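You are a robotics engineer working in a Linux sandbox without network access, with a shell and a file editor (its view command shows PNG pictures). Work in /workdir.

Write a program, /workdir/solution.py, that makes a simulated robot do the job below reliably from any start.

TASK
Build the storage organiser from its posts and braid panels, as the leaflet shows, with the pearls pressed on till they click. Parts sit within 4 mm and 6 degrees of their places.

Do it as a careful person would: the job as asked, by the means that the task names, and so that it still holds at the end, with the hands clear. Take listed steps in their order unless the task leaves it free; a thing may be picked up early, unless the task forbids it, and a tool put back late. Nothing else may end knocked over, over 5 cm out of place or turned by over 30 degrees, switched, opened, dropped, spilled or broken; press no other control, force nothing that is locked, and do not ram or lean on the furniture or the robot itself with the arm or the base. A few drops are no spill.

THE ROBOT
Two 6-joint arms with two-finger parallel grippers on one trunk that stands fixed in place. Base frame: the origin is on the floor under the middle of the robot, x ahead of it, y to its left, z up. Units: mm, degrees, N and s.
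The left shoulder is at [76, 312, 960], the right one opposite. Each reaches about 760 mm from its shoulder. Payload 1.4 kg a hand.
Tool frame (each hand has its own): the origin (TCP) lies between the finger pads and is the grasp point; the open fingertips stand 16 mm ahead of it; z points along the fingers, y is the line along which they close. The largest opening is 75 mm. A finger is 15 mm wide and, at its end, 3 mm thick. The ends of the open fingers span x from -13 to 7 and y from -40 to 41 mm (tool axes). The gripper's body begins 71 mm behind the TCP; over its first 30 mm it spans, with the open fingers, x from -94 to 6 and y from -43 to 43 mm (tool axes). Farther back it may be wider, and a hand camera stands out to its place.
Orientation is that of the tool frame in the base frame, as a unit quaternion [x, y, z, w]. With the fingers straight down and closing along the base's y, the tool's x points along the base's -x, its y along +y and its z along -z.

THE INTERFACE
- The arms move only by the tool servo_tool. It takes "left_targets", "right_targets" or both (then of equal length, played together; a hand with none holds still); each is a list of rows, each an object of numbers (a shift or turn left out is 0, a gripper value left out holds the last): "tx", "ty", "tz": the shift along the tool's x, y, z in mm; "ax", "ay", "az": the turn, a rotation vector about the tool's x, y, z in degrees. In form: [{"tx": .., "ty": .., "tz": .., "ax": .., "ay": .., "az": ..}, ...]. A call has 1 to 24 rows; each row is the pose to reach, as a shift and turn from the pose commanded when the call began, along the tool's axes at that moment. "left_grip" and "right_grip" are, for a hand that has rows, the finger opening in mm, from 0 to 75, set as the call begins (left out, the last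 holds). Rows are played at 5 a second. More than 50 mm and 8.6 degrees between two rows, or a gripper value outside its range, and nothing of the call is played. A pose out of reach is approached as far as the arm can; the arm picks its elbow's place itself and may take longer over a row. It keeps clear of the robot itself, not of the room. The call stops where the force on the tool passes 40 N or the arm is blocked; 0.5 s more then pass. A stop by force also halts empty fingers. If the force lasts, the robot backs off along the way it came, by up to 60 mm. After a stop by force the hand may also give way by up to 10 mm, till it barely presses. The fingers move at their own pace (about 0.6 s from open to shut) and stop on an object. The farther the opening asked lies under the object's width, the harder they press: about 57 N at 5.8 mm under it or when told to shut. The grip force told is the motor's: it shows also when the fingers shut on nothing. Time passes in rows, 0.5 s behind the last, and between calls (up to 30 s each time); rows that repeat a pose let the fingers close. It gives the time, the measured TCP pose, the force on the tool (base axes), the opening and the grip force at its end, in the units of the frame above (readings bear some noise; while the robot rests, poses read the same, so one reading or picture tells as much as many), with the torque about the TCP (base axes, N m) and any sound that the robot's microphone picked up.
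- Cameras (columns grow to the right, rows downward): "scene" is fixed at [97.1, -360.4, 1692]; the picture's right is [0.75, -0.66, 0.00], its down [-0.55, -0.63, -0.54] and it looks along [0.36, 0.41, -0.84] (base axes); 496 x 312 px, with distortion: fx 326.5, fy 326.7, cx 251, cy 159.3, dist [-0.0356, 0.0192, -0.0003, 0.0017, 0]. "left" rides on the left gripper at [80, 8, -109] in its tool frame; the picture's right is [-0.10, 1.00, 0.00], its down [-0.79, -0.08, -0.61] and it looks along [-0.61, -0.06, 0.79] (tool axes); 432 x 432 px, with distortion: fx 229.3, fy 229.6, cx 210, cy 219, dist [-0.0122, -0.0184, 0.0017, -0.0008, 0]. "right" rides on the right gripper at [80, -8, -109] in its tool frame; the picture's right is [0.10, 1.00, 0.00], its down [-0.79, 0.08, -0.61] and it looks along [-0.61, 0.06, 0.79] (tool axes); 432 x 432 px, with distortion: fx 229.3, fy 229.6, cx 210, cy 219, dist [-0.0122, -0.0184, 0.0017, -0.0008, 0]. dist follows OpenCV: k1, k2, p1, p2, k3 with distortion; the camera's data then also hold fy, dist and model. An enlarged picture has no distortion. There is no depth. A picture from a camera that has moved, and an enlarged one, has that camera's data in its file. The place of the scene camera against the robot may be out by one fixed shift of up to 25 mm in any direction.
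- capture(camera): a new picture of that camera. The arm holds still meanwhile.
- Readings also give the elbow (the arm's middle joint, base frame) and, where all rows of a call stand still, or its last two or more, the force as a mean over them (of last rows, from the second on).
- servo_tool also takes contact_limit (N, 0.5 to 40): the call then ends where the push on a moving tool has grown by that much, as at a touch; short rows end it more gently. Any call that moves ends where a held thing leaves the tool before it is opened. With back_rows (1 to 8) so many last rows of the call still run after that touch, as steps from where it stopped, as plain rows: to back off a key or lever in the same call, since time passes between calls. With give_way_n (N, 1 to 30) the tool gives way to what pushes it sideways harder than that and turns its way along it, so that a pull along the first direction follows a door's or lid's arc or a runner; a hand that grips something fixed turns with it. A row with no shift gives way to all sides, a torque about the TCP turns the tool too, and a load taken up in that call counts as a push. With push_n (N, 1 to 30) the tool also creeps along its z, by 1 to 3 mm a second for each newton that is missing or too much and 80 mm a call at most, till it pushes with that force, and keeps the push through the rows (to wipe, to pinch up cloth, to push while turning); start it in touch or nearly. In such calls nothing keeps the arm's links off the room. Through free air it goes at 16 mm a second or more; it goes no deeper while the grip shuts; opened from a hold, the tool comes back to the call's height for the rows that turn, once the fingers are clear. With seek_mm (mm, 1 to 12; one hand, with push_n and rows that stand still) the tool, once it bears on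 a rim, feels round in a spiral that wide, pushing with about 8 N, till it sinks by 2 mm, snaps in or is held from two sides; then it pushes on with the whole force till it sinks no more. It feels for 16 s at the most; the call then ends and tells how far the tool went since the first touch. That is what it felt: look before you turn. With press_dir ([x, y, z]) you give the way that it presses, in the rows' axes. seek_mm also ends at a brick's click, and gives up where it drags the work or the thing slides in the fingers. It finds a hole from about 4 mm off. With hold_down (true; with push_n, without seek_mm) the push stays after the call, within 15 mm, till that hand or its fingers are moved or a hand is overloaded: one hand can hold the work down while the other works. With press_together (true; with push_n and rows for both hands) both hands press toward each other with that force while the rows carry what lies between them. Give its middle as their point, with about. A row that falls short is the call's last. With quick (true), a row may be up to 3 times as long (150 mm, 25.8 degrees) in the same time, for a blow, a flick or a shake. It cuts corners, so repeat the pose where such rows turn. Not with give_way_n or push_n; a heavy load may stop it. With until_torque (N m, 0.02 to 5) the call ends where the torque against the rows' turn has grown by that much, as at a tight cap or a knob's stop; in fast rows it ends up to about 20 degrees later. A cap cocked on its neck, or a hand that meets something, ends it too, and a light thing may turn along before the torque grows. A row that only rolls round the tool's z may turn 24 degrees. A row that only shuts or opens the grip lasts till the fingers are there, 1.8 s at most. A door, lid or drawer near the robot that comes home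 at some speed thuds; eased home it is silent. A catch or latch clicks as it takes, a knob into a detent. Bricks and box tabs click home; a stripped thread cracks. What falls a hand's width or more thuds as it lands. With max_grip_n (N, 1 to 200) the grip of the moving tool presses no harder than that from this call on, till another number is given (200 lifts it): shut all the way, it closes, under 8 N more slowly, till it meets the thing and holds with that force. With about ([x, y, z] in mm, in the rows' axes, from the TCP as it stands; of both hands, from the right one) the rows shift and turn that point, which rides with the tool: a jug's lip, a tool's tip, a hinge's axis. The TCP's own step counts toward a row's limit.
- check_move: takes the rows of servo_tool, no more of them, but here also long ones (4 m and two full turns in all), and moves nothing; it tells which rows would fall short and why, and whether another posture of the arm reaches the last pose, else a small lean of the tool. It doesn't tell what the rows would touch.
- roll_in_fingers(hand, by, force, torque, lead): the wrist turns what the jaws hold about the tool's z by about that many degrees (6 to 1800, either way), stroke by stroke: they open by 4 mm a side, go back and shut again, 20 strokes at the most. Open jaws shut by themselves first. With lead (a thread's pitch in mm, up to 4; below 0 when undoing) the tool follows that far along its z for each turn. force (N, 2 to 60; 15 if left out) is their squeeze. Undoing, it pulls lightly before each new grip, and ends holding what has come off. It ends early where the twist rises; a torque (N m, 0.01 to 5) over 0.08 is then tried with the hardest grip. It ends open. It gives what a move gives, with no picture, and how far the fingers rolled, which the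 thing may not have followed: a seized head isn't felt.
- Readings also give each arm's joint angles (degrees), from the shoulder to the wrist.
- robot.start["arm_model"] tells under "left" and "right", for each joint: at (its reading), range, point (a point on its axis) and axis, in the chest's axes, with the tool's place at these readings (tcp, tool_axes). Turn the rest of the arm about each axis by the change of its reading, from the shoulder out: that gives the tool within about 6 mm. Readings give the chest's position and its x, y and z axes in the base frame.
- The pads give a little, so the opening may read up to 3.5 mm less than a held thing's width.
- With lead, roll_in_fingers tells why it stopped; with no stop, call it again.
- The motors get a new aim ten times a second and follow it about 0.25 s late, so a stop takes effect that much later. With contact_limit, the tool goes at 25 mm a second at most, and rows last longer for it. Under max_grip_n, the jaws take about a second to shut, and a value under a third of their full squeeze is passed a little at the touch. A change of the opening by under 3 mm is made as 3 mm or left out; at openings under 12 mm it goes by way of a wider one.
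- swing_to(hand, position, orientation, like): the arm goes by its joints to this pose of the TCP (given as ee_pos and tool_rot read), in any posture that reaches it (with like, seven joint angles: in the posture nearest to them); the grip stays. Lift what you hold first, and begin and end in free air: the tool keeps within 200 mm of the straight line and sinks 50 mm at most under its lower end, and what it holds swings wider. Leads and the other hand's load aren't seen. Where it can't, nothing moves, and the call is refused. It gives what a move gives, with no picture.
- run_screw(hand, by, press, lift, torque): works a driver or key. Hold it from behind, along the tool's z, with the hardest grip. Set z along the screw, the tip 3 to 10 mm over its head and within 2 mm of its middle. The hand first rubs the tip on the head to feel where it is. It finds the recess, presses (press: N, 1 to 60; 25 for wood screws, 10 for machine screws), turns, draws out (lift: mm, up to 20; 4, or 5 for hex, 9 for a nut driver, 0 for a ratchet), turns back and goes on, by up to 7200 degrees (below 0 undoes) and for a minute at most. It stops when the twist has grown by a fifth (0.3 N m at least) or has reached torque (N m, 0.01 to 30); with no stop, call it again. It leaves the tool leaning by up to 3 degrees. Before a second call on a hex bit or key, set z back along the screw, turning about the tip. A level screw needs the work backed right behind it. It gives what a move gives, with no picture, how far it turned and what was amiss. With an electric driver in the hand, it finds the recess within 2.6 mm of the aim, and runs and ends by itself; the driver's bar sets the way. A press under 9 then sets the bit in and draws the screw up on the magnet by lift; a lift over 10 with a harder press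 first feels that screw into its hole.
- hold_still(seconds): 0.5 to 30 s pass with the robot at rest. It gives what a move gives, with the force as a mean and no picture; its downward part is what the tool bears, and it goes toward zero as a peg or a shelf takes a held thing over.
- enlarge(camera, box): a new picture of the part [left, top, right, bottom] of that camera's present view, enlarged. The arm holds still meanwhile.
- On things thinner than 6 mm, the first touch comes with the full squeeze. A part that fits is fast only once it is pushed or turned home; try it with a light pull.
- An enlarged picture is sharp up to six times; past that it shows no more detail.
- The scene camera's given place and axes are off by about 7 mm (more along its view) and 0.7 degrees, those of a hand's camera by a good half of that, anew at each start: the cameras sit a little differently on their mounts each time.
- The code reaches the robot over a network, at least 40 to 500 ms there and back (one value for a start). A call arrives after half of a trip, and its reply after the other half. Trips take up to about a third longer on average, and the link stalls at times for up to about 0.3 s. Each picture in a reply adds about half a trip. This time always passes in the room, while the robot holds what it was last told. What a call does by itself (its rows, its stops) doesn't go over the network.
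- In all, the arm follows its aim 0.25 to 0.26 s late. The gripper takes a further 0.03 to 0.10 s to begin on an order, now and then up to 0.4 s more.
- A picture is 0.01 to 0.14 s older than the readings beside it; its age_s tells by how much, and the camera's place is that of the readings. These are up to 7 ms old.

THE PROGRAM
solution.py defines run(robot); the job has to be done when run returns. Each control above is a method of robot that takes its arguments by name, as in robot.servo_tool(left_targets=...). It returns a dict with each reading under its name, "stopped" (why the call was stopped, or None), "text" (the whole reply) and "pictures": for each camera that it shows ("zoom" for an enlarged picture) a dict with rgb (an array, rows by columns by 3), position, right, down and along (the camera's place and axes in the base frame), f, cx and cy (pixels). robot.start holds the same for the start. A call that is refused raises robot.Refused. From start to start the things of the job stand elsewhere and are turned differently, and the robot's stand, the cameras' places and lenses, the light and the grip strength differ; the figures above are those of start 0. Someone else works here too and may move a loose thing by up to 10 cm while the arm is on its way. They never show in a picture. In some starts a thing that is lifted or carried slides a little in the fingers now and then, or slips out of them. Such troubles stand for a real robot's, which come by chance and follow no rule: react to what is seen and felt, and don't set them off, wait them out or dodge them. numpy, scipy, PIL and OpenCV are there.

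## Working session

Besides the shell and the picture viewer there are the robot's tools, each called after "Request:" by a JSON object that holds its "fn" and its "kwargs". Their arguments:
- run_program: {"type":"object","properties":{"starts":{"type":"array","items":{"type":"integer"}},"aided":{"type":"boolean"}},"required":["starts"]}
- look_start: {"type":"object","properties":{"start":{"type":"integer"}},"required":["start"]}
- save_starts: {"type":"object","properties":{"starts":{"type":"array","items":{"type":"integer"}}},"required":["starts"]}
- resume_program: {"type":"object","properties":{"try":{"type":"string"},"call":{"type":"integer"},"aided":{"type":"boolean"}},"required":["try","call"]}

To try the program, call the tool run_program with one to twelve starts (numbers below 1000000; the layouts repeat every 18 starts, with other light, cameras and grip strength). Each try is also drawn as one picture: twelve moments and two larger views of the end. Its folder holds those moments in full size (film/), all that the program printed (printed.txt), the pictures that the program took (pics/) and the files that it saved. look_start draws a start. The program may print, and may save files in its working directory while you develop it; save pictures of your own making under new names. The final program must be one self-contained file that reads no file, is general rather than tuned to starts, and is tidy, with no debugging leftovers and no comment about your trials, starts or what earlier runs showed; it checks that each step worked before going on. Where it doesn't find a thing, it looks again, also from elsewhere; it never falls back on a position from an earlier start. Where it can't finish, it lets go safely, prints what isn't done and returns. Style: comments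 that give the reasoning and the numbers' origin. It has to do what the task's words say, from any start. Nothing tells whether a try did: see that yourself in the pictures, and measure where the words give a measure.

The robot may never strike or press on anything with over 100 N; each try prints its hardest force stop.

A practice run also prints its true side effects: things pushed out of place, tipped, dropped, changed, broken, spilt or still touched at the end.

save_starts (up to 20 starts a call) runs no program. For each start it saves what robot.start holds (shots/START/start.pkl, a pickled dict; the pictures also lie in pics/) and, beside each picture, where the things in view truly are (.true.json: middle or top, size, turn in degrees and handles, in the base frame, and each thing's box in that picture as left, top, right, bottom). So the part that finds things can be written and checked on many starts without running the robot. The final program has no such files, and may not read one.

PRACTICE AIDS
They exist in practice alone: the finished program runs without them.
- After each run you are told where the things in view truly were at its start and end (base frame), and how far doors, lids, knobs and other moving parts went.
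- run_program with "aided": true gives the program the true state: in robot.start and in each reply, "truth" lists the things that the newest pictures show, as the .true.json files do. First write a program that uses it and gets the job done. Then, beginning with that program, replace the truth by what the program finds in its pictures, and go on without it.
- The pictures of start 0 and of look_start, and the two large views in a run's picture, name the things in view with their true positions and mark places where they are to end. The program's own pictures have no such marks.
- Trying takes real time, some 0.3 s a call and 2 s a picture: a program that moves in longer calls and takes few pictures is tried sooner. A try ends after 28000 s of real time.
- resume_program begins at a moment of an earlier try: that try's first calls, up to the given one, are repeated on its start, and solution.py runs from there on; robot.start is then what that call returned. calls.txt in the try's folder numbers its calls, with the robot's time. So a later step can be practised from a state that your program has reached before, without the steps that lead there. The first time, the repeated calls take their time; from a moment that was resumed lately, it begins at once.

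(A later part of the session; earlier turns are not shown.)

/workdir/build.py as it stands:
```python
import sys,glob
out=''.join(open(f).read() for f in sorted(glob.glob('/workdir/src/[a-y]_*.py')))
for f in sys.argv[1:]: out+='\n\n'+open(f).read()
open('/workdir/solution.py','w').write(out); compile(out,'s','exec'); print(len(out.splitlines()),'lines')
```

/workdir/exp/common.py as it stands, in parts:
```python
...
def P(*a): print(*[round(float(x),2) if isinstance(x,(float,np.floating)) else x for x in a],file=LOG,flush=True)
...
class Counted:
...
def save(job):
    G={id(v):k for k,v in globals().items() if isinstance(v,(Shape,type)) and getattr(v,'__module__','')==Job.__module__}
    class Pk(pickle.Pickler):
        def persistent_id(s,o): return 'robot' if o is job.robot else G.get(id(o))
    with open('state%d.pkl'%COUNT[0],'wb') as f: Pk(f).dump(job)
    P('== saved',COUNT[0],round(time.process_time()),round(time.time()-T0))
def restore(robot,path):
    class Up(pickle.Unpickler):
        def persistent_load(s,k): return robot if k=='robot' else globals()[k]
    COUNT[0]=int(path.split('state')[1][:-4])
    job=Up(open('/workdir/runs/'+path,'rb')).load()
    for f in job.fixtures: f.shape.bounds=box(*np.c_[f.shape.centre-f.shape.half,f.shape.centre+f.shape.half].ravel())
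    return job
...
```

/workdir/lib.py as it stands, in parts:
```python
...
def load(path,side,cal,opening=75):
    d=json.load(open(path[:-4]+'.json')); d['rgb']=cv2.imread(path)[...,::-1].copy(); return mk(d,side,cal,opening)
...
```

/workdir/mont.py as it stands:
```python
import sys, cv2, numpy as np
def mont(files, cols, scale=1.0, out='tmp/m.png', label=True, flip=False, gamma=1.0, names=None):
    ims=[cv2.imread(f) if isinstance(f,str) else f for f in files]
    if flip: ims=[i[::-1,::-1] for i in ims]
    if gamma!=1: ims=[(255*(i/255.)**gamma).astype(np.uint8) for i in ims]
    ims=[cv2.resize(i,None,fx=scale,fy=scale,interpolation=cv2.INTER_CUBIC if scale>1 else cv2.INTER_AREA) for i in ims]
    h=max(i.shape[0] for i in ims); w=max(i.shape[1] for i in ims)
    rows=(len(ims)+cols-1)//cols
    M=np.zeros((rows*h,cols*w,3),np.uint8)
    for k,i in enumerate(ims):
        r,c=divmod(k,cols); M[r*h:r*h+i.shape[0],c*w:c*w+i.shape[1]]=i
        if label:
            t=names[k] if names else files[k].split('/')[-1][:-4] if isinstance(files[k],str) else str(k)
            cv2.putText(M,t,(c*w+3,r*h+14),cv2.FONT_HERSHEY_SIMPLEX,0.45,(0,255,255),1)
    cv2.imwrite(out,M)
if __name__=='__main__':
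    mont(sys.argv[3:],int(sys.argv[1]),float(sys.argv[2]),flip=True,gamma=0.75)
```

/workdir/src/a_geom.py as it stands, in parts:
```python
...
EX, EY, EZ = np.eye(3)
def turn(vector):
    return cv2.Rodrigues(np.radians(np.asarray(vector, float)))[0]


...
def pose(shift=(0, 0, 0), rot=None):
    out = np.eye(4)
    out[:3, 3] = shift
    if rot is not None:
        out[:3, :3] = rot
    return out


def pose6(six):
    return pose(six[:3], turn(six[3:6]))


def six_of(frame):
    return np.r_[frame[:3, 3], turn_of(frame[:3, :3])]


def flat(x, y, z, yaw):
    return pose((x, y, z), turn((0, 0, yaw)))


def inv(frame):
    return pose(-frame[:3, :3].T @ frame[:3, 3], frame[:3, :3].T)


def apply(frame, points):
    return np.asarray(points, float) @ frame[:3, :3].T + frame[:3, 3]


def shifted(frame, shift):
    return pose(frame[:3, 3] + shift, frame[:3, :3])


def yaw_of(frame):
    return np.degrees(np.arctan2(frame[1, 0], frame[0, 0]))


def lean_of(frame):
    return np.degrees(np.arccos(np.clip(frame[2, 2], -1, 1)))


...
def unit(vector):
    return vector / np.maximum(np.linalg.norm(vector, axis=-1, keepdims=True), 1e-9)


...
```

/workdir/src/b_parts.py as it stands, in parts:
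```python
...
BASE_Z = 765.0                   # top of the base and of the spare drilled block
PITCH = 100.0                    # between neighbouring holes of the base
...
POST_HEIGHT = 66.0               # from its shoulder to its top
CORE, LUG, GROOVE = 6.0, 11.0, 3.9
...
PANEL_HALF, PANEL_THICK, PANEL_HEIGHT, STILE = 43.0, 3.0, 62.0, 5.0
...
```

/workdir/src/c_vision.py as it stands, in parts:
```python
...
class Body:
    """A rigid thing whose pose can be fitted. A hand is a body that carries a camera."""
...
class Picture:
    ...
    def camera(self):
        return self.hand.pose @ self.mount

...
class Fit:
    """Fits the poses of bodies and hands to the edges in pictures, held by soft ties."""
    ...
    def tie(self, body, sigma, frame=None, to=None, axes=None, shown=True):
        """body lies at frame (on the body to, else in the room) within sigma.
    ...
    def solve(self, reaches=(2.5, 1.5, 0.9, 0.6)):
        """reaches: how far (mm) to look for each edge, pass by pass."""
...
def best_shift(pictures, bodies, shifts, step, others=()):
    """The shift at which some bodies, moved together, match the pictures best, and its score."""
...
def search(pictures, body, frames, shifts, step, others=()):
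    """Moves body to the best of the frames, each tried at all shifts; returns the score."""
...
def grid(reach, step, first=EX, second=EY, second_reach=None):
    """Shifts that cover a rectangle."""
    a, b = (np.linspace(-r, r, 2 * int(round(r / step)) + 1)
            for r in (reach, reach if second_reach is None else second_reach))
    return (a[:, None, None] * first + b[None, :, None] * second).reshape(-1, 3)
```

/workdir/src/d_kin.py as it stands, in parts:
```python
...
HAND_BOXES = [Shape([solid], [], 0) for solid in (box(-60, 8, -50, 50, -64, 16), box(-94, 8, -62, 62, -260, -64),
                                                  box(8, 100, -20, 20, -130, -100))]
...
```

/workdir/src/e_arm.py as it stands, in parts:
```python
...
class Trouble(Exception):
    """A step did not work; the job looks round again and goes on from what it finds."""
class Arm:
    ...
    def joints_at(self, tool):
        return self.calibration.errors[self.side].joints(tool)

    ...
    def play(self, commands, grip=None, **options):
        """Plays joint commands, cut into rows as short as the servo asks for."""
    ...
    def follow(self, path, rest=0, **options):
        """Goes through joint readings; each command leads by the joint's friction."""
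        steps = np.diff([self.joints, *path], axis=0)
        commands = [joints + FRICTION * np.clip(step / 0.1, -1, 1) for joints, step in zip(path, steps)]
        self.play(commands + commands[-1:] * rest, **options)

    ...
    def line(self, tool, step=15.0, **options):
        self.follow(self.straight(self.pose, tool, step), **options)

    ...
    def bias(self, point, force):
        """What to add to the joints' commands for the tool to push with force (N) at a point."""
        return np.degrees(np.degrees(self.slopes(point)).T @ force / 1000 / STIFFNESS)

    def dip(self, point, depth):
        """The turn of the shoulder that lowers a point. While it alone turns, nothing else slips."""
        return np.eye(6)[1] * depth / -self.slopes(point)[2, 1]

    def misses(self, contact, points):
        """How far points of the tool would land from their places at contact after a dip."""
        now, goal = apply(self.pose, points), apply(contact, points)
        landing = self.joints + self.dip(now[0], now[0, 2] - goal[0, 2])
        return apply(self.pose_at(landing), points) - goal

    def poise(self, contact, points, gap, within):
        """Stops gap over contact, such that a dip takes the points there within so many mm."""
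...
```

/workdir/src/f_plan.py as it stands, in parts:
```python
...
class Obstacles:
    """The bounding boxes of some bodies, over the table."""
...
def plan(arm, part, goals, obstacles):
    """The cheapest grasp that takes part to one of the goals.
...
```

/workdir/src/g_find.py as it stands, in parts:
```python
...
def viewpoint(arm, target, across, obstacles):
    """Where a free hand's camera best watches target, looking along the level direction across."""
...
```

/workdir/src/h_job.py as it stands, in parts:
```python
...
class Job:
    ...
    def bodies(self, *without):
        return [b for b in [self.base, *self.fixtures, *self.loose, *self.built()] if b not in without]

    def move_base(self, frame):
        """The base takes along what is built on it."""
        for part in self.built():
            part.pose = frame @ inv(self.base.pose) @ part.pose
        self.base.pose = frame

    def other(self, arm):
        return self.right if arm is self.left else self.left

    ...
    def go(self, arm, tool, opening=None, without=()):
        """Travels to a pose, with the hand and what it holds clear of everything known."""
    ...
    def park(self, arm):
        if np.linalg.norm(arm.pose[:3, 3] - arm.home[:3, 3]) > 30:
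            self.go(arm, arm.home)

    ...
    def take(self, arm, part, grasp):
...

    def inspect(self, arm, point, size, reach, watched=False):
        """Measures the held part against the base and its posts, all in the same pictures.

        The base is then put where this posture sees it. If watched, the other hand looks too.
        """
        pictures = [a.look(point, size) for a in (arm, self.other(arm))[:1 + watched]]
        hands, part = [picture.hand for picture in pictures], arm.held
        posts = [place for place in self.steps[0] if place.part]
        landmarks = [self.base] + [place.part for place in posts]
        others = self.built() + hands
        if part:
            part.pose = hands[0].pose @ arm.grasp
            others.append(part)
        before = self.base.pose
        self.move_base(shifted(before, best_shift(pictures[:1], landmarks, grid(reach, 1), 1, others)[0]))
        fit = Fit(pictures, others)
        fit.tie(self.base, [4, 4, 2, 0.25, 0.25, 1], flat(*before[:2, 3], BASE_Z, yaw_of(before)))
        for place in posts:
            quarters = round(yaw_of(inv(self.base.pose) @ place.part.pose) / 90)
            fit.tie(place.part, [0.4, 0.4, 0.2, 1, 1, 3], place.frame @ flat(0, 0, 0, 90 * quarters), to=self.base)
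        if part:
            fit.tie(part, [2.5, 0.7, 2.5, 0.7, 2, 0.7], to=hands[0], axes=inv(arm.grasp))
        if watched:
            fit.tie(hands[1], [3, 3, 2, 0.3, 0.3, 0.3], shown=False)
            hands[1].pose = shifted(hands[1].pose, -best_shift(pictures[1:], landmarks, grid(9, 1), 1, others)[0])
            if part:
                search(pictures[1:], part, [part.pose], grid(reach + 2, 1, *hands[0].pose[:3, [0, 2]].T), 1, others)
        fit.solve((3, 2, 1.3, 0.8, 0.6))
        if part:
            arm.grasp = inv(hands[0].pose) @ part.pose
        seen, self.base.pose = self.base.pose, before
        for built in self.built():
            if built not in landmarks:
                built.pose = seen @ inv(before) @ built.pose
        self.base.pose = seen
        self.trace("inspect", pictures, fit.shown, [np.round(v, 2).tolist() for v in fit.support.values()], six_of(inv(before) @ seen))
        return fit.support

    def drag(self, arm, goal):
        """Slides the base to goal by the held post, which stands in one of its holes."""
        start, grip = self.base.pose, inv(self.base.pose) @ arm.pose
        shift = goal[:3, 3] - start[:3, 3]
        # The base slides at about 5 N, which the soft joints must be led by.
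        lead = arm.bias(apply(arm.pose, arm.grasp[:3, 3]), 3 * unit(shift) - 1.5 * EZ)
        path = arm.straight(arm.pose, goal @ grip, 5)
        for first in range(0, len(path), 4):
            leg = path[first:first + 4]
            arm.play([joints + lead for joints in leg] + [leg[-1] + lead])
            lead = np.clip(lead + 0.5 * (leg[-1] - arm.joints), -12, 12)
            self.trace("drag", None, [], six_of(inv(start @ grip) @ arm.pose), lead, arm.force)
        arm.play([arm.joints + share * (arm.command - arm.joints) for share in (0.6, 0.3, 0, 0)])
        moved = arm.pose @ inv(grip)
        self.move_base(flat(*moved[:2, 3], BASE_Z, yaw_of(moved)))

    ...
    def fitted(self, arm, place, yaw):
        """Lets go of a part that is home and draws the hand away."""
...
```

View /workdir/tmp/m.png

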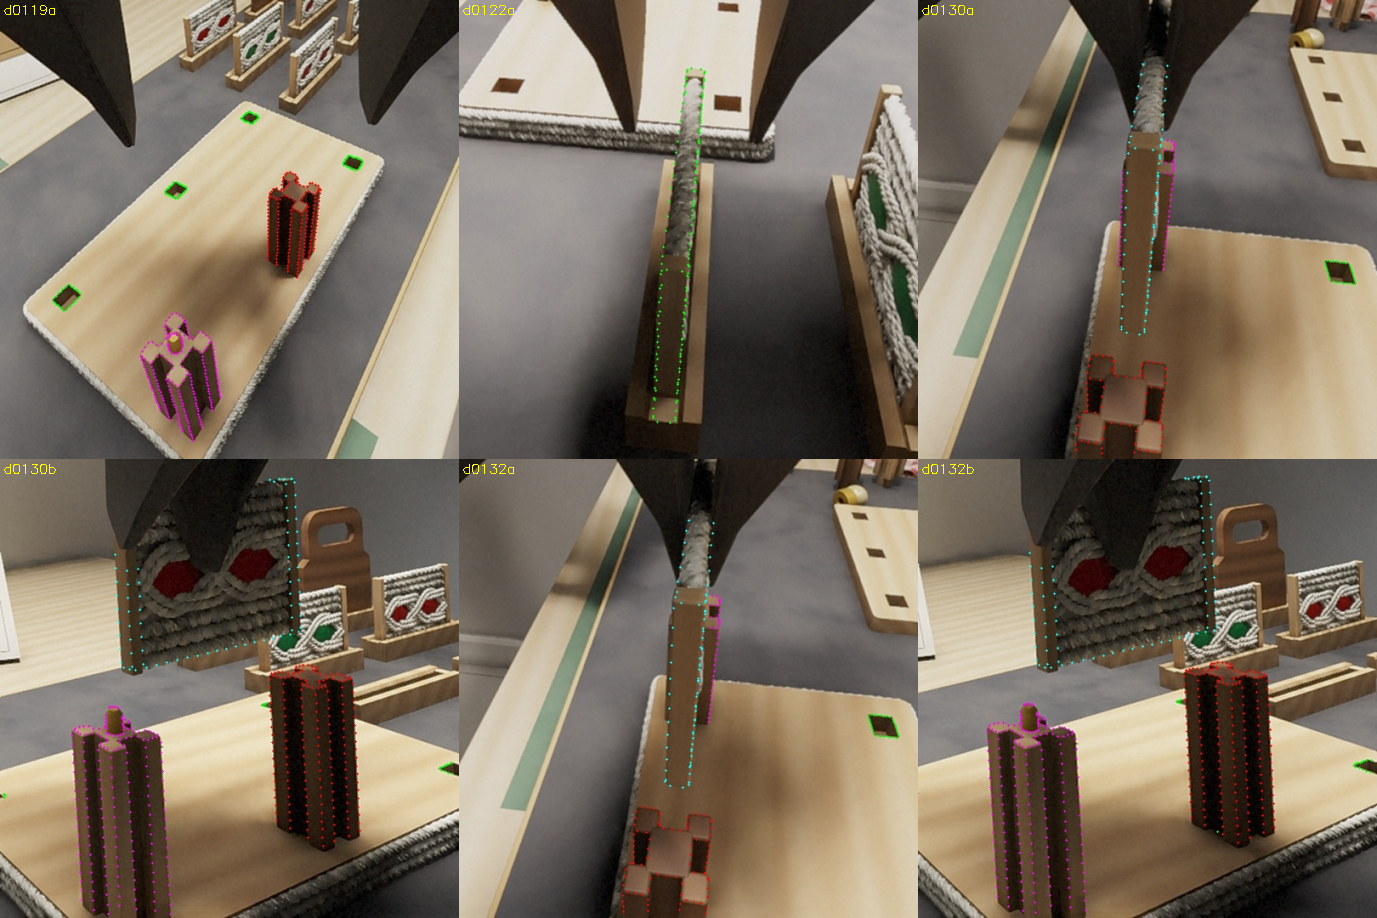

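```bash
cd /workdir; head -3 runs/016_start0/calls.txt | cut -c1-150; tail -3 runs/016_start0/calls.txt | cut -c1-150
cat > exp/j4.py <<'E'
def run(robot):
    job=restore(Counted(robot),'016_start0/state132.pkl'); A=job.right
    place=job.steps[1][2]; posts=[job.places[4].part,job.places[5].part]
    def slot():
        a,b=[apply(p.pose,(0,0,66)) for p in posts]
        m=[]
        for p,d in zip(posts,(b-a,a-b)):
            ax=[s*p.pose[:3,i] for i in (0,1) for s in (1,-1)]; m.append(apply(p.pose,(0,0,66))+8.5*max(ax,key=lambda v:v@d))
        d=m[1]-m[0]
        return flat(*(m[0]+m[1])/2,np.degrees(np.arctan2(d[1],d[0]))-90)
    ends=np.array([(0,-43,0),(0,43,0.)])
    def rel(): return apply(inv(slot())@A.pose@A.grasp,ends).ravel()-ends.ravel()
    def look(): job.inspect(A,apply(slot(),(0,0,5)),150,2,True)
    def lean(): return [six_of(inv(job.base.pose@q.frame)@q.part.pose)[[0,1,3,4]] for q in job.places[4:6]]
    cases=[(0,0,0,0),(1,0,0,0),(-1.5,0,0,0),(0,1.5,0,0),(0,-1.5,0,0),(0,0,0,10),(1.5,0,0,10),(-1.5,0,0,10),(0,0,8,10),(0,1.5,8,10),(0,-1.5,8,10),(0,0,0,0)]
    for k,(ox,oy,psi,phi) in enumerate(cases):
        R=turn((psi,0,0))@turn((0,-phi,0)); low=-(np.array([(x,y,0) for x in (-3,3) for y in (-43,43)])@R.T)[:,2].min()
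        def contact(): return slot()@pose((ox+(0.8 if phi else 0),oy,low),R)@inv(A.grasp)
        pts=lambda: apply(A.grasp,ends)
        A.poise(contact(),pts(),5,1.0); look()
        if np.abs(A.misses(contact(),pts())[:,:2]).max()>.5: A.poise(contact(),pts(),5,.5)
        P('case',ox,oy,psi,phi,'miss',A.misses(contact(),pts())[:,:2].ravel(),'rel',rel(),'grasp',six_of(A.grasp))
        S=slot(); h=min(rel()[[2,5]])
        A.play([A.command+A.dip(S[:3,3],h+3)]*3); P('  dip',rel(),A.force)
        if min(rel()[[2,5]])<-1.5:
            A.follow([A.joints_at(S@pose((0.8*(1-t) if phi else 0,0,low-3-t*(low+5)),turn((psi*(1-t),-phi*min(1,2-2*t),0)))@inv(A.grasp)) for t in (.15,.3,.45,.6,.8,1,1)]); P('  in ',rel(),A.force)
        look(); P('  saw',rel(),lean())
        if k<len(cases)-1: A.line(shifted(A.pose,(0,0,15-min(rel()[[2,5]]))),5)
    if max(rel()[[2,5]])<-4:
        A.line(shifted(S,(0,0,-67))@inv(A.grasp),8,rest=2); P('  home',rel(),A.force)
        look(); P('  saw',rel())
        job.fitted(A,place,0); save(job)
E
python3 build.py exp/common.py exp/j4.py
```

```text
1 1.6 s swing_to
2 3.0 s hold_still
3 3.2 s capture
130 192.8 s enlarge
131 193.7 s enlarge
132 194.0 s enlarge
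1493 lines
```

Request:
{"fn": "resume_program", "kwargs": {"try": "016_start0", "call": 132}}

```text
start 0: the program ran to its end; ended at 367 s after 125 calls; force stops 0; side effects: none; picture: runs/017_start0/film.png
truly, at the start (base frame, mm): organiser base middle [500.0, 0.0, 757.0], turned -90.0 degrees; corner post middle [550.0, 411.0, 792.0], turned 36.0 degrees; corner post middle [649.0, 318.0, 783.0], turned -102.0 degrees; dark post middle [426.0, 285.0, 788.0], turned -13.0 degrees; dark post middle [504.0, 392.0, 788.0], turned -25.0 degrees; corner post middle [331.0, 265.0, 792.0], turned 146.0 degrees; corner post middle [611.0, 387.0, 792.0], turned 40.0 degrees; braid panel middle [580.0, -210.0, 780.0], turned -90.0 degrees; braid panel middle [515.0, -335.0, 780.0], turned -90.0 degrees; braid panel middle [450.0, -210.0, 780.0], turned -90.0 degrees; braid panel middle [385.0, -335.0, 780.0], turned -90.0 degrees; braid panel middle [450.0, -335.0, 780.0], turned -90.0 degrees; braid panel middle [515.0, -210.0, 780.0], turned -90.0 degrees; handle divider middle [580.0, -335.0, 803.0], turned -90.0 degrees; pearl finial middle [441.0, 429.0, 761.0], turned 15.0 degrees; pearl finial middle [501.0, 348.0, 761.0], turned 123.0 degrees
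truly, at the end (base frame, mm): organiser base middle [414.0, -19.0, 757.0], turned -90.0 degrees; corner post middle [550.0, 411.0, 792.0], turned 36.0 degrees; corner post middle [649.0, 318.0, 783.0], turned -102.0 degrees; dark post middle [364.0, -20.0, 792.0], turned 0.0 degrees; dark post middle [504.0, 392.0, 788.0], turned -25.0 degrees; corner post middle [363.0, 81.0, 796.0], turned 89.0 degrees; corner post middle [611.0, 387.0, 792.0], turned 40.0 degrees; braid panel middle [580.0, -210.0, 780.0], turned -90.0 degrees; braid panel middle [515.0, -335.0, 780.0], turned -90.0 degrees; braid panel middle [364.0, 30.0, 796.0], turned -89.0 degrees; braid panel middle [385.0, -335.0, 780.0], turned -90.0 degrees; braid panel middle [450.0, -335.0, 780.0], turned -90.0 degrees; braid panel middle [515.0, -210.0, 780.0], turned -90.0 degrees; handle divider middle [580.0, -335.0, 803.0], turned -90.0 degrees; pearl finial middle [441.0, 430.0, 761.0], turned 15.0 degrees; pearl finial middle [501.0, 348.0, 761.0], turned 123.0 degrees
```

```bash
cd /workdir; cat runs/017_start0/log.txt | grep -v inspect | sed 's/array//g' | cut -c1-200
```

```text
case 0 0 0 0 miss [0.5 0.2 0.3 0.2] rel [1.5 1.3 4.7 1.3 1.3 5.6] grasp [  17.4   -0.1   43.7  117.6 -116.1  -19.3]
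  dip [-0.6  0.1 -2.5 -1.1  0.1 -2.2] [-3.  -1.3 -0.3]
  in  [ 0.7  0.6 -7.3  0.6  0.6 -7. ] [-2.7 -3.5 -1.5]
  saw [ 0.5 -0.2 -8.   1.7 -0.2 -7.9] [([ 0.1, -0.4,  0.5,  0.7]), ([ 0.1,  0.2,  0.1, -0.2])]
case 1 0 0 0 miss [-0.2 -0.1  0.1 -0.1] rel [1.7 0.9 4.1 1.9 0.9 5. ] grasp [  17.4   -0.    43.8  117.6 -116.2  -19.4]
  dip [ 0.7 -0.2 -2.1  0.9 -0.2 -1.7] [-1.8 -2.9  0.7]
  in  [-0.6  0.4 -6.9 -0.8  0.4 -7. ] [-2.8 -3.5 -0.1]
  saw [ 0.6 -0.7 -7.   0.7 -0.7 -7.6] [([ 0.1, -0.4,  0.4, -0.1]), ([ 0.2,  0.2,  0. , -0.4])]
case -1.5 0 0 0 miss [-0.3  0.  -0.4  0. ] rel [-0.9  1.   4.3 -1.   1.   5. ] grasp [  17.3   -0.3   44.   117.9 -116.   -19.8]
  dip [-2.3  0.2 -2.  -2.5  0.2 -2. ] [-0.8  0.7  1. ]
  in  [-0.8  0.9 -7.8 -1.   0.9 -7.5] [-3.1 -4.4 -0.5]
  saw [ 0.1  0.3 -7.9  0.5  0.3 -7.6] [([ 0.1, -0.4,  0.6, -0.1]), ([ 0.1,  0.2, -0.4,  0. ])]
case 0 1.5 0 0 miss [ 0.5 -0.2  0.2 -0.2] rel [1.4 2.4 4.5 1.2 2.4 5.1] grasp [  17.5   -0.2   44.   117.5 -116.3  -20. ]
  dip [0.9 3.4 0.3 0.5 3.4 0.8] [-4.  -4.6  4.1]
  saw [1.2 3.1 1.  0.8 3.1 1.6] [([ 0.1, -0.5,  0.4,  0.2]), ([-0. ,  0.2, -0.2,  0.5])]
case 0 -1.5 0 0 miss [0.  0.4 0.1 0.4] rel [1.1 0.1 5.1 1.1 0.1 6.2] grasp [  17.5   -0.2   43.7  117.5 -116.1  -19.6]
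  dip [-0.4 -0.7 -3.5 -0.7 -0.7 -3.6] [-3.2 -3.4 -0.6]
  in  [-0.2  0.2 -7.  -0.4  0.2 -6.9] [ 0.2 -0.9  0. ]
  saw [ 0.8 -0.7 -7.1  0.8 -0.7 -7.2] [([-0. , -0.4,  0.7,  0. ]), ([ 0.2,  0.1,  0.1, -0.5])]
case 0 0 0 10 miss [-0.  -0.2 -0.1 -0.2] rel [1.6 0.8 4.5 1.4 0.8 5.1] grasp [  17.4    0.3   43.   117.1 -116.7  -18.9]
  dip [ 0.5 -0.3 -1.5  0.4 -0.3 -1.6] [-0.7 -1.2  0.4]
  in  [ 2.2  1.  -7.2  2.8  1.  -6.9] [-3.3 -3.4 -0.6]
  saw [ 1.4  0.2 -7.1  2.2  0.2 -7.3] [([ 0.3, -0.5,  0.6,  0.7]), ([0.1, 0.4, 1.1, 0.5])]
case 1.5 0 0 10 miss [-0.3  0.2 -0.2  0.2] rel [3.  1.5 5.9 3.1 1.5 6.9] grasp [  17.7   -0.    43.   117.3 -116.5  -19.4]
  dip [ 2.   0.5 -3.6  1.9  0.5 -3.7] [-2.6 -3.6  0.5]
  in  [ 1.5  0.4 -7.6  2.2  0.4 -7.5] [-3.2 -3.7 -1.5]
  saw [ 0.6  0.  -7.6  1.6  0.  -7.7] [([ 0.2, -0.5,  0.7,  0.6]), ([0. , 0.3, 0.5, 0.1])]
case -1.5 0 0 10 miss [0.3 0.  0.2 0. ] rel [0.6 1.2 5.5 0.5 1.2 6.5] grasp [  17.6    0.2   43.   117.3 -116.5  -19.2]
  dip [-1.   0.1 -2.9 -1.2  0.1 -2.9] [-2.5 -3.  -0.4]
  in  [ 1.9  0.2 -7.6  2.5  0.2 -7.4] [-3.  -3.1 -0.6]
  saw [ 1.1 -0.1 -7.6  1.8 -0.1 -7.6] [([ 0.3, -0.4,  0.7,  0.8]), ([-0. ,  0.4,  1.2,  0.4])]
case 0 0 8 10 miss [-0.1 -0.3  0.1 -0.3] rel [ 1.6  1.2  4.9  1.7  0.3 17.4] grasp [  17.9   -0.2   43.2  117.5 -116.4  -19.8]
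  dip [ 0.7  0.1 -1.7  0.8 -0.7  9.9] [-2.6 -2.  -0.5]
  in  [ 8.6 13.1 -2.1  8.8 13.   2. ] [-2.7 -2.6  8. ]
  saw [10.1 13.  -0.7 10.5 13.   2.6] [([-0.2, -0.9,  0.4,  0.1]), ([ 0.8,  0.9, -0.8, -1.4])]
case 0 1.5 8 10 miss [0.4 0.2 0.3 0.2] rel [ 2.4  3.5  6.4  2.2  2.5 19.2] grasp [  18.1   -0.2   42.8  117.6 -116.3  -19.6]
  dip [ 0.4  2.  -2.9  0.3  1.2  9. ] [0.2 0.4 1.4]
  in  [ 2.5  1.6 -8.2  3.   1.6 -8.1] [-4.2 -3.1  0.3]
  saw [ 2.   2.2 -8.5  2.1  2.2 -8.9] [([ 0.1, -0.6,  2.7,  0. ]), ([ 0.1,  0.3, -0. ,  0.4])]
case 0 -1.5 8 10 miss [-0.1  0.4 -0.1  0.4] rel [ 1.8  0.6  5.8  1.7 -0.4 18.7] grasp [  18.    -0.3   43.5  117.5 -116.2  -20. ]
  dip [ 0.9 -1.  -3.   0.9 -1.8  8.9] [-1.7  0.1  1. ]
  in  [ 3.8  2.3 -6.6  4.   2.3 -6. ] [-3.5 -2.6 -0.7]
  saw [ 3.5  2.4 -6.9  3.3  2.4 -6.4] [([ 0.2, -0.8,  1.9,  0.1]), ([ 0.1,  0.4, -0.4,  1. ])]
case 0 0 0 0 miss [ 0.  -0.3  0.1 -0.3] rel [1.  0.8 4.7 1.1 0.8 5.6] grasp [  12.9    0.4   45.4  117.  -116.5  -19.4]
  dip [-1.2  0.1 -2.7 -1.1  0.1 -2.4] [-2.6 -1.6 -0.5]
  in  [ 0.2  0.3 -7.6  0.3  0.3 -7.4] [-4.6 -2.7 -0.2]
  saw [ 0.3  0.5 -8.   1.1  0.5 -7.9] [([-0.5, -2.2,  2.9,  2.9]), ([ 0.4,  1.9, -0.9, -0.8])]
  home [ -0.8   1.2 -66.1  -0.1   1.2 -66.1] [ 0.4 -0.4  6.3]
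  saw [  2.    3.5 -66.2   1.    3.4 -68.2]
== saved 257 15 421
```

```bash
cd /workdir; tail -14 runs/017_start0/log.txt | sed 's/array//g' | cut -c1-200;  python3 -c "
from mont import mont; import glob
f=sorted(glob.glob('runs/017_start0/d*.jpg')); mont([f[i] for i in (-8,-6,-2,-7,-5,-1)],3,0.85)"
```

```text
  dip [ 0.9 -1.  -3.   0.9 -1.8  8.9] [-1.7  0.1  1. ]
  in  [ 3.8  2.3 -6.6  4.   2.3 -6. ] [-3.5 -2.6 -0.7]
   240 inspect [[0.96, 44.0], [0.91, 287.0], [0.98, 256.0], [0.88, 205.0]] [-0.3  0.2 -0.4  0.2  0.3 -0.2]
  saw [ 3.5  2.4 -6.9  3.3  2.4 -6.4] [([ 0.2, -0.8,  1.9,  0.1]), ([ 0.1,  0.4, -0.4,  1. ])]
   244 inspect [[0.61, 31.0], [0.58, 194.0], [0.88, 259.0], [0.78, 192.0]] [-1.3  1.5  0.3 -0.4 -0.  -1. ]
case 0 0 0 0 miss [ 0.  -0.3  0.1 -0.3] rel [1.  0.8 4.7 1.1 0.8 5.6] grasp [  12.9    0.4   45.4  117.  -116.5  -19.4]
  dip [-1.2  0.1 -2.7 -1.1  0.1 -2.4] [-2.6 -1.6 -0.5]
  in  [ 0.2  0.3 -7.6  0.3  0.3 -7.4] [-4.6 -2.7 -0.2]
   251 inspect [[0.6, 32.0], [0.51, 162.0], [0.94, 237.0], [0.83, 194.0]] [-0.8 -0.1  0.3 -0.  -0.1 -0.3]
  saw [ 0.3  0.5 -8.   1.1  0.5 -7.9] [([-0.5, -2.2,  2.9,  2.9]), ([ 0.4,  1.9, -0.9, -0.8])]
  home [ -0.8   1.2 -66.1  -0.1   1.2 -66.1] [ 0.4 -0.4  6.3]
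   254 inspect [[0.74, 32.0], [0.72, 205.0], [0.92, 233.0], [0.89, 54.0]] [ 1.7 -0.3 -1.   0.  -0.   0.9]
  saw [  2.    3.5 -66.2   1.    3.4 -68.2]
== saved 257 15 421
```

View /workdir/tmp/m.png

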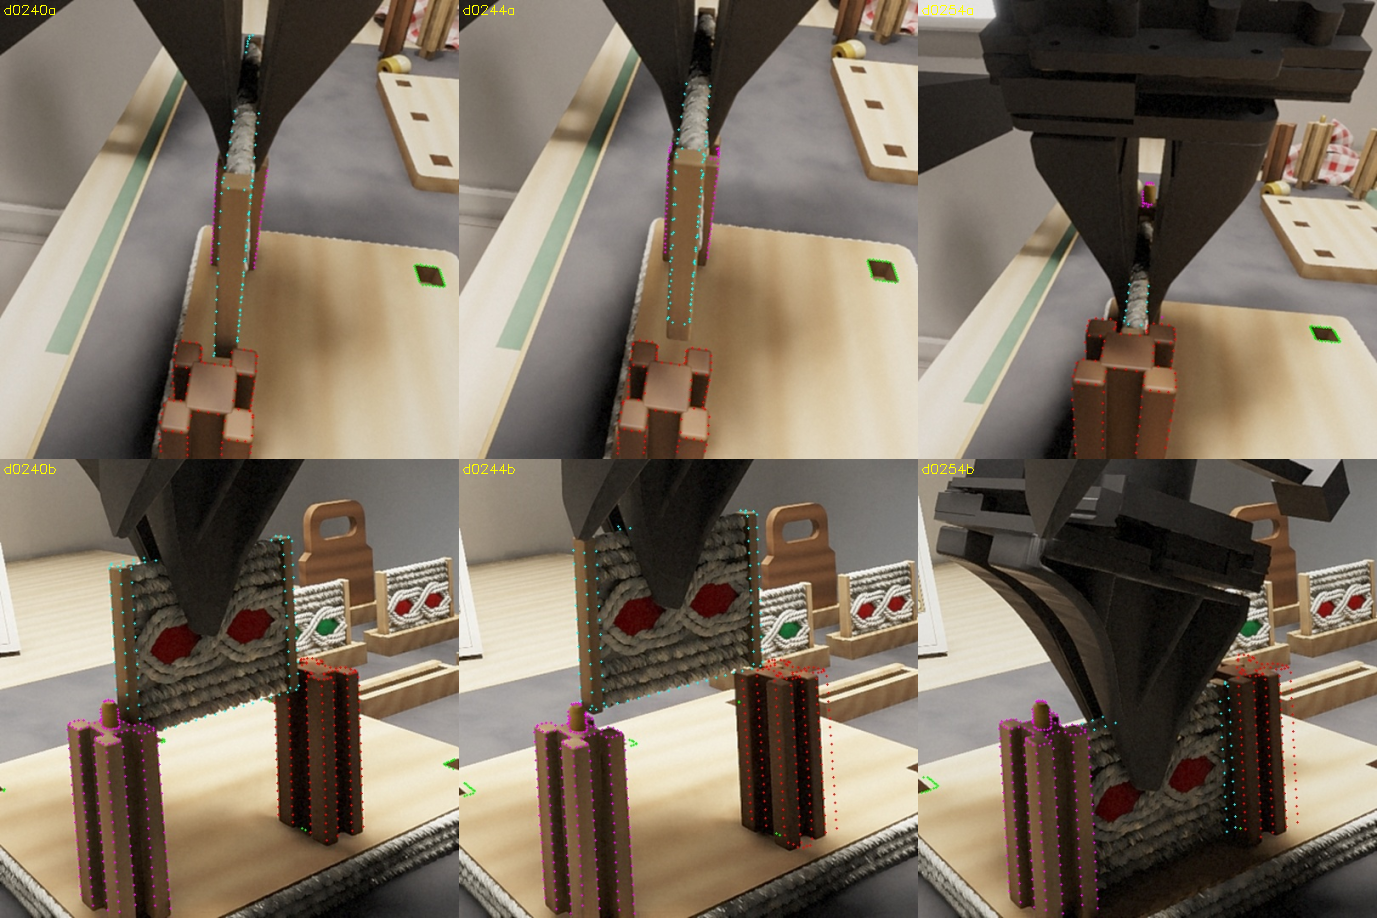

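```bash
cd /workdir; python3 - <<'E'
s=open('src/c_vision.py').read()
s+='''

def across_sight(picture, point, reach, step):
    """Shifts that cover a cube round a point, coarsely along the line of sight."""
    sight = unit(point - picture.camera[:3, 3])
    first = unit(np.cross(sight, picture.camera[:3, 1]))
    plane = grid(reach, step, first, np.cross(sight, first))
    return np.vstack([plane + depth * sight for depth in np.linspace(-reach, reach, 2 * int(reach / 5) + 1) * (reach >= 5)])
'''
open('src/c_vision.py','w').write(s)
s=open('src/h_job.py').read()
a=s.index('    def inspect('); b=s.index('    def drag(')
s=s[:a]+'''    def inspect(self, arm, point, size, reach, watched=False):
        """Measures the held part against the base and its posts, all in the same pictures.

        The base is then put where this posture sees it. If watched, the other hand looks too.
        """
        pictures = [a.look(point, size) for a in (arm, self.other(arm))[:1 + watched]]
        hands, part, before = [picture.hand for picture in pictures], arm.held, self.base.pose
        posts = [place for place in self.steps[0] if place.part]
        landmarks = [self.base] + [place.part for place in posts]
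        others = self.built() + hands
        if part:
            part.pose = hands[0].pose @ arm.grasp
            others.append(part)
        shift = best_shift(pictures[:1], landmarks, across_sight(pictures[0], point, reach, 1), 1, others)[0]
        self.move_base(shifted(before, shift))
        fit = Fit(pictures, others)
        fit.tie(self.base, [4, 4, 2, 0.25, 0.25, 1], flat(*before[:2, 3], BASE_Z, yaw_of(before)))
        for place in posts:
            quarters = round(yaw_of(inv(self.base.pose) @ place.part.pose) / 90)
            fit.tie(place.part, [0.4, 0.4, 0.2, 1, 1, 3], place.frame @ flat(0, 0, 0, 90 * quarters), to=self.base)
        if watched:
            fit.tie(hands[1], [3, 3, 2, 0.3, 0.3, 0.3], shown=False)
            shift = best_shift(pictures[1:], landmarks, across_sight(pictures[1], point, 10, 1), 1, others)[0]
            hands[1].pose = shifted(hands[1].pose, -shift)
        if part:
            # The pads leave a part free to slide and turn in their own plane only.
            fit.solve((2, 1.2))
            turns = np.arange(-1, 1.1, 0.25) * 1.5 * reach if watched else [0]
            search(pictures, part, [hands[0].pose @ pose(rot=turn((0, a, 0))) @ arm.grasp for a in sorted(turns, key=abs)],
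                   grid(reach, 1, *hands[0].pose[:3, [0, 2]].T), 1, others)
            fit.tie(part, [2.5, 0.7, 2.5, 0.7, 2, 0.7], to=hands[0], axes=inv(arm.grasp))
        fit.solve((2, 1.3, 0.8, 0.6))
        if part:
            arm.grasp = inv(hands[0].pose) @ part.pose
        for built in self.built():
            if built not in landmarks:
                built.pose = self.base.pose @ inv(shifted(before, first)) @ built.pose
        self.trace("inspect", pictures, fit.shown, [np.round(v, 2).tolist() for v in fit.support.values()], six_of(inv(before) @ self.base.pose))
        return fit.support

'''+s[b:]
s=s.replace('''        for built in self.built():
            if built not in landmarks:
                built.pose = self.base.pose @ inv(shifted(before, first)) @ built.pose
''','''        for place in self.places[len(self.steps[0]):]:
            if place.part:
                place.part.pose = self.base.pose @ place.frame
''')
open('src/h_job.py','w').write(s)
E
cat > tmp/p2.py <<'E'
from lib import *
import time,copy
Job.trace=lambda *a: None
fs=sorted(glob.glob('runs/017_start0/pics/*zoom.png')) if 0 else sorted(_g.glob('runs/017_start0/pics/*zoom.png')) if 0 else None
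import glob
fs=sorted(glob.glob('runs/017_start0/pics/*zoom.png')); print(len(fs))
rng=np.random.default_rng(0)
G=pose6(np.array([17.5,-0.2,43.9,117.6,-115.9,-19.6]))
for k in range(0,len(fs),2):
    out=[]
    for rep in range(2):
        job=restore('016_start0/state132.pkl'); cal=job.calibration
        pr=load(fs[k],-1,cal,5.5); pl=load(fs[k+1],1,cal,75)
        job.right.look=lambda *a: pr; job.left.look=lambda *a: pl
        job.right.grasp=G
        if rep:
            job.move_base(shifted(job.base.pose,rng.normal(0,2.5,3)*(1,1,.4)))
            job.right.grasp=pose6(np.r_[rng.normal(0,3),0,rng.normal(0,3),0,rng.normal(0,4),0])@G
        t=time.time()
        s=job.inspect(job.right,apply(job.base.pose,(-50,50,70)),150,8,True)
        out.append((six_of(job.right.grasp@inv(G)),six_of(inv(job.base.pose@job.steps[1][2].frame)@job.right.held.pose)[:3],[round(v[0],2) for v in s.values()]))
    print(k,out[0][0],np.array(out[0][2]),'d',out[1][1]-out[0][1],round(time.time()-t,1))
E
python3 tmp/p2.py
```

```text
51
0 [-8.41  0.01  5.18  0.13  0.54  0.03] [0.12 0.49 0.23 0.23] d [-4.87  4.31 -6.25] 0.9
2 [-8.48  0.01  6.11  0.11 12.67  0.04] [0.24 0.48 0.23 0.25] d [-4.9  -4.21 14.76] 0.5
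4 [-5.35 -0.03  8.93 -0.05  5.8   0.27] [0.04 0.46 0.23 0.32] d [14.75 -2.48  0.84] 0.6
6 [-6.78 -0.01  8.95 -0.06 11.24 -0.  ] [0.12 0.5  0.28 0.2 ] d [ 4.25 -0.08  2.91] 0.7
8 [-8.42  0.09  5.07 -0.03 12.33 -0.08] [0.09 0.5  0.23 0.25] d [ 2.73  2.13 13.61] 0.6
10 [-2.75 -0.02  7.41 -0.05 11.62 -0.1 ] [0.16 0.52 0.27 0.3 ] d [1.39 0.99 3.68] 0.6
12 [-5.45 -0.02  4.71  0.01  1.92 -0.06] [0.08 0.48 0.21 0.2 ] d [  0.23  -3.16 -10.48] 0.6
14 [-6.42 -0.09  6.31  0.07 -2.29  0.06] [0.1  0.52 0.28 0.17] d [-3.29 -3.71 -7.69] 0.6
16 [-7.16 -0.07  1.82  0.    1.73  0.14] [0.11 0.54 0.22 0.25] d [-3.2  -2.56 -0.54] 0.5
18 [-6.86  0.02  6.25  0.02 13.93  0.07] [0.09 0.5  0.24 0.26] d [ 5.33 -1.24  2.88] 0.5
20 [-8.72  0.04  5.32  0.09  0.04 -0.04] [0.04 0.48 0.3  0.34] d [ 4.02  2.61 -7.24] 0.4
22 [-8.89  0.06  6.52 -0.09 12.65 -0.08] [0.14 0.45 0.25 0.29] d [-6.05 -1.42  3.46] 0.7
24 [ 8.24 -0.01 -7.23  0.09 12.66  0.04] [0.07 0.46 0.3  0.33] d [ 1.16 -2.67  4.23] 0.4
26 [-7.72  0.02  7.13 -0.08 -1.89  0.22] [0.09 0.42 0.23 0.28] d [-9.49 -5.77  4.44] 0.6
28 [-5.37 -0.04  2.44 -0.04  5.8   0.05] [0.15 0.51 0.23 0.29] d [-29.96  20.16  -2.5 ] 0.6
30 [-5.79 -0.08  7.1  -0.   10.79 -0.08] [0.04 0.41 0.38 0.2 ] d [ 3.8   6.47 10.5 ] 0.5
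32 [ 8.05  0.    6.   -0.02 -3.53 -0.05] [0.07 0.4  0.36 0.33] d [11.94 -7.   10.85] 0.5
34 [ 9.45 -0.12 -0.8  -0.09  9.8   0.19] [0.08 0.54 0.2  0.36] d [ 0.18  3.1  -0.33] 0.6
36 [ 7.52  0.03  0.61  0.19 -2.61 -0.24] [0.02 0.38 0.42 0.31] d [11.35 -7.67 -3.32] 0.5
38 [-7.61  0.05  8.45  0.09 -8.99 -0.12] [0.09 0.5  0.21 0.41] d [ -3.8    2.02 -12.55] 0.6
40 [ 6.86  0.06  3.15  0.14  0.47 -0.13] [0.05 0.37 0.37 0.39] d [ 10.42 -12.84   0.45] 0.5
42 [-8.94  0.01  6.11 -0.08  2.2   0.11] [0.06 0.41 0.3  0.29] d [-5.95 -0.32 -4.96] 0.5
44 [-9.42  0.06  5.5  -0.07 -1.15  0.1 ] [0.05 0.41 0.2  0.27] d [-0.39 -6.73 -9.27] 0.7
46 [-6.68 -0.03 10.4  -0.12 11.17 -0.11] [0.11 0.55 0.26 0.24] d [ 1.87 -0.41  1.04] 0.7
48 [-0. -0.  0.  0.  0.  0.] [0.13 0.56 0.26 0.  ] d [ 1.38 -5.2  -5.24] 0.6Traceback (most recent call last):
  File "/workdir/tmp/p2.py", line 13, in <module>
    pr=load(fs[k],-1,cal,5.5); pl=load(fs[k+1],1,cal,75)
                                       ~~^^^^^
IndexError: list index out of range
```

```bash
cd /workdir; sed -i "s/zoom.png')); print/zoom.png'))[1:]; print/" tmp/p2.py; python3 tmp/p2.py
```

```text
50
0 [ 0.02  0.07 -0.11 -0.08 -0.15 -0.01] [0.96 0.9  0.94 0.87] d [-0.08  0.04  0.03] 0.9
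2 [-0.07  0.09  0.31  0.2   0.02  0.05] [1.   0.89 0.97 0.84] d [ 0.   -0.03  0.01] 0.7
4 [ 0.03  0.19 -0.21 -0.03 -0.2  -0.11] [1.   0.89 0.93 0.84] d [-0.07 -0.02  0.02] 1.2
6 [ 0.3   0.11 -0.01  0.55  0.2  -0.34] [0.95 0.9  0.95 0.82] d [-0.45  0.52  0.71] 0.6
8 [-0.09  0.08  0.03  0.25 -0.13  0.04] [1.   0.92 0.94 0.83] d [-0.  0. -0.] 0.6
10 [ 0.04  0.21  0.03  0.36 -0.07 -0.1 ] [0.98 0.9  0.96 0.83] d [-0.02 -0.    1.11] 0.6
12 [ 0.01  0.19  0.17  0.43  0.01 -0.18] [0.96 0.88 0.94 0.89] d [-0.03  0.02  0.01] 0.8
14 [ 0.01  0.06 -0.2  -0.12 -0.13 -0.11] [0.98 0.94 0.97 0.84] d [-0.02  0.01  0.01] 0.8
16 [ 0.09  0.19 -0.42 -0.15 -0.2  -0.2 ] [0.94 0.91 0.96 0.79] d [ 0.12 -0.1   0.03] 0.7
18 [ 0.06 -0.04 -0.23  0.15 -0.22  0.17] [0.98 0.92 0.97 0.83] d [-0.01  0.01 -0.02] 0.6
20 [ 0.28  0.45 -1.07 -0.35 -0.48 -0.51] [0.96 0.85 0.87 0.87] d [ 0.89 -0.71  0.53] 0.9
22 [ 0.24  0.2  -0.33  0.1  -0.06 -0.19] [0.93 0.88 0.94 0.87] d [0.1  0.23 4.81] 0.6
24 [ 0.31  0.34 -0.94 -0.12 -0.32 -0.41] [0.95 0.9  0.92 0.86] d [ 0.11 -0.15  0.64] 1.0
26 [-0.05  0.31  0.07  0.05 -0.11 -0.21] [0.98 0.89 0.95 0.82] d [ 0.05 -0.15 -0.3 ] 0.9
28 [ 0.36  0.4  -0.96 -0.15 -0.33 -0.43] [0.96 0.86 0.85 0.89] d [-0.18  0.13  0.04] 0.7
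30 [ 0.11  0.36 -0.28 -0.03 -0.14 -0.3 ] [0.98 0.89 0.92 0.81] d [ 0.23 -0.23 -0.15] 0.9
32 [ 0.43  0.25 -0.9   0.24 -0.23 -0.31] [0.93 0.88 0.84 0.93] d [ 0.19 -0.12  0.63] 0.6
34 [-0.06  0.24  0.76  0.13  0.29 -0.11] [0.98 0.95 0.3  0.88] d [-0.17  0.1  -0.17] 0.8
36 [ 0.82  0.17 -1.29  0.14 -0.21 -0.25] [1.   0.89 0.84 0.9 ] d [ 0.02 -0.01 -0.01] 0.8
38 [ 0.08  0.21  0.33  0.13  0.15 -0.13] [0.95 0.87 0.95 0.84] d [-0.36  0.57  0.58] 0.6
40 [ 0.59  0.17 -0.82  0.25 -0.15 -0.24] [0.95 0.88 0.83 0.92] d [ 0.06  0.05 -0.02] 0.6
42 [ 0.22  0.11 -0.27  0.02 -0.09 -0.07] [0.96 0.9  0.98 0.87] d [ 0.14 -0.19 -0.15] 1.2
44 [ 0.04  0.16  0.01 -0.06 -0.09 -0.13] [0.91 0.92 0.95 0.86] d [-0.1  -0.04  0.02] 0.6
46 [-0.02  0.22 -0.06  0.27 -0.21 -0.05] [0.91 0.92 0.98 0.84] d [ 0.42 -0.27  0.17] 0.6
48 [-1.07  0.27  5.02  0.06  7.36 -0.4 ] [0.93 0.95 0.91 0.81] d [0.38 1.11 4.47] 0.5
```

```bash
cd /workdir; cat >> src/h_job.py <<'E'
    # ---- panels

    def post_near(self, point):
        return min((place.part for place in self.steps[0] if place.part),
                   key=lambda post: np.linalg.norm(post.pose[:3, 3] - point))

    def mouth(self, place):
        """Where a panel's foot meets the grooves of its two posts, which have some play."""
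        frame, ends = self.base.pose @ place.frame, []
        for sign in (-1, 1):
            post = self.post_near(apply(frame, (0, sign * PITCH / 2, 0))).pose
            inward = min(np.r_[post[:3, :2].T, -post[:3, :2].T], key=lambda axis: sign * axis @ frame[:3, 1])
            ends.append(apply(post, POST_HEIGHT * EZ) + (CORE + 1) * inward)
        along = ends[1] - ends[0]
        return flat(*np.mean(ends, 0), np.degrees(np.arctan2(-along[0], along[1])))

    def panel_goals(self, places):
        def goals(grasp):
            for place, yaw in itertools.product(places, (0, 180)):
                tool = self.base.pose @ place.frame @ flat(0, 0, 0, yaw) @ inv(grasp.held)
                yield (place, yaw), [shifted(tool, height * EZ) for height in (0, 40, POST_HEIGHT + 12)], 0
        return goals

    def insert_panel(self, arm, place, yaw):
        """The grooves catch a panel from about 1.5 mm off, so it is set over them to 0.6 mm."""
        ends = np.array([(0, -PANEL_HALF, 0), (0, PANEL_HALF, 0)])

        def tool(height):
            return shifted(self.mouth(place), height * EZ) @ flat(0, 0, 0, yaw) @ inv(arm.grasp)

        def heights():
            return apply(inv(self.mouth(place)) @ arm.pose @ arm.grasp, ends)[:, 2]

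        def look(reach):
            return self.inspect(arm, apply(self.mouth(place), 8 * EZ), 150, reach, watched=True)

        self.go(arm, tool(22))
        look(9)
        for attempt in range(6):
            arm.poise(tool(0), apply(arm.grasp, ends), 6, 1)
            look(3)
            if np.abs(arm.misses(tool(0), apply(arm.grasp, ends))[:, :2]).max() > 0.6:
                arm.poise(tool(0), apply(arm.grasp, ends), 6, 0.6)
            miss = arm.misses(tool(0), apply(arm.grasp, ends))
            arm.play([arm.command + arm.dip(self.mouth(place)[:3, 3], heights().min() + 3.5)] * 3)
            h1 = heights()
            if heights().max() < -0.5:
                arm.line(tool(-8), 2, rest=1)
                h2 = heights()
                look(3)
                self.trace("panel", None, [], miss[:, :2].ravel(), h1, h2, heights())
                if heights().max() < -4:
                    break
            self.trace("panel failed", None, [], miss[:, :2].ravel(), h1)
            arm.line(shifted(arm.pose, (14 - heights().min()) * EZ), 5)
        else:
            raise Trouble("the %s does not go into its grooves" % place.kind)
        arm.line(tool(-POST_HEIGHT - 1.5), 7, rest=2)
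        self.trace("panel home", None, [], heights(), arm.force)
E
cat > exp/j5.py <<'E'
def run(robot):
    job=restore(Counted(robot),'016_start0/state132.pkl'); A=job.right
    place=job.steps[1][2]
    job.insert_panel(A,place,0); job.fitted(A,place,0); job.park(A); save(job)
    A=job.left; part=job.loose[-4]; place=job.steps[4][3]; post=job.places[5].part
    def goals(g):
        for k in range(0,360,15):
            T=job.base.pose@place.frame@flat(0,0,0,k)@inv(g.held); yield k,[T,shifted(T,(0,0,30))],0
    g=plan(A,part,goals,Obstacles(job.bodies(part))); P(g.cost,g.skew,g.opening,g.goal,six_of(g.held),lean_of(g.tool))
    G=job.base.pose@place.frame; T=G@flat(0,0,0,g.goal)@inv(g.held); P(six_of(T),A.joints_at(T))
    job.take(A,part,g)
    W=viewpoint(job.right,G[:3,3],T[:3,1],Obstacles(job.bodies()+[Body(s,shifted(T,(0,0,h))) for s in HAND_BOXES for h in (0,60)]))
    job.go(job.right,W)
    def seat(h=0): return flat(*apply(post.pose,(0,0,66+h)),g.goal)
    def rel(): return apply(inv(post.pose)@A.pose@A.grasp,(0,0,0))-(0,0,66)
    job.go(A,seat(25)@inv(A.grasp))
    def look(w=True,r=3):
        job.inspect(A,seat(15)[:3,3],90,r,w); P('  saw',w,rel(),lean_of(A.held.pose),A.grasp[:3,3])
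    look(False,7); look(True,7); save(job)
    for ox,oy in [(2,0),(-2,0),(0,2),(0,-2),(3,0),(0,-3),(0,0)]:
        C=shifted(seat(8.5),(ox,oy,0))@inv(A.grasp); pt=[A.grasp[:3,3]]
        A.poise(C,pt,4,.7); P('case',ox,oy,A.misses(C,pt)[0],rel())
        A.play([A.command+A.dip(G[:3,3],rel()[2]-3)]*3); P('  dip',rel(),A.force); look()
        if ox or oy: A.line(seat(22)@inv(A.grasp),5)
    save(job)
    for F in (3,6,9,12,15,18,21,24,27,30):
        c=A.joints_at(seat(0)@inv(A.grasp))+A.bias(G[:3,3],-F*EZ)
        A.play([c]*3); P('F',F,rel(),A.force,[(k,v) for k,v in A.reply.items() if 'sound' in k])
        if 'click' in A.reply['text']: P(A.reply['text']); break
    look()
    A.play([A.joints_at(seat(0)@inv(A.grasp))]*2); P('relaxed',rel(),A.force)
    A.play([A.joints_at(seat(0)@inv(A.grasp))+A.bias(G[:3,3],3*EZ)]*2); P('pulled',rel(),A.force); look()
    A.play([A.joints_at(seat(0)@inv(A.grasp))]*2)
    job.fitted(A,place,g.goal); save(job)
E
python3 build.py exp/common.py exp/j5.py
```

```text
1564 lines
```

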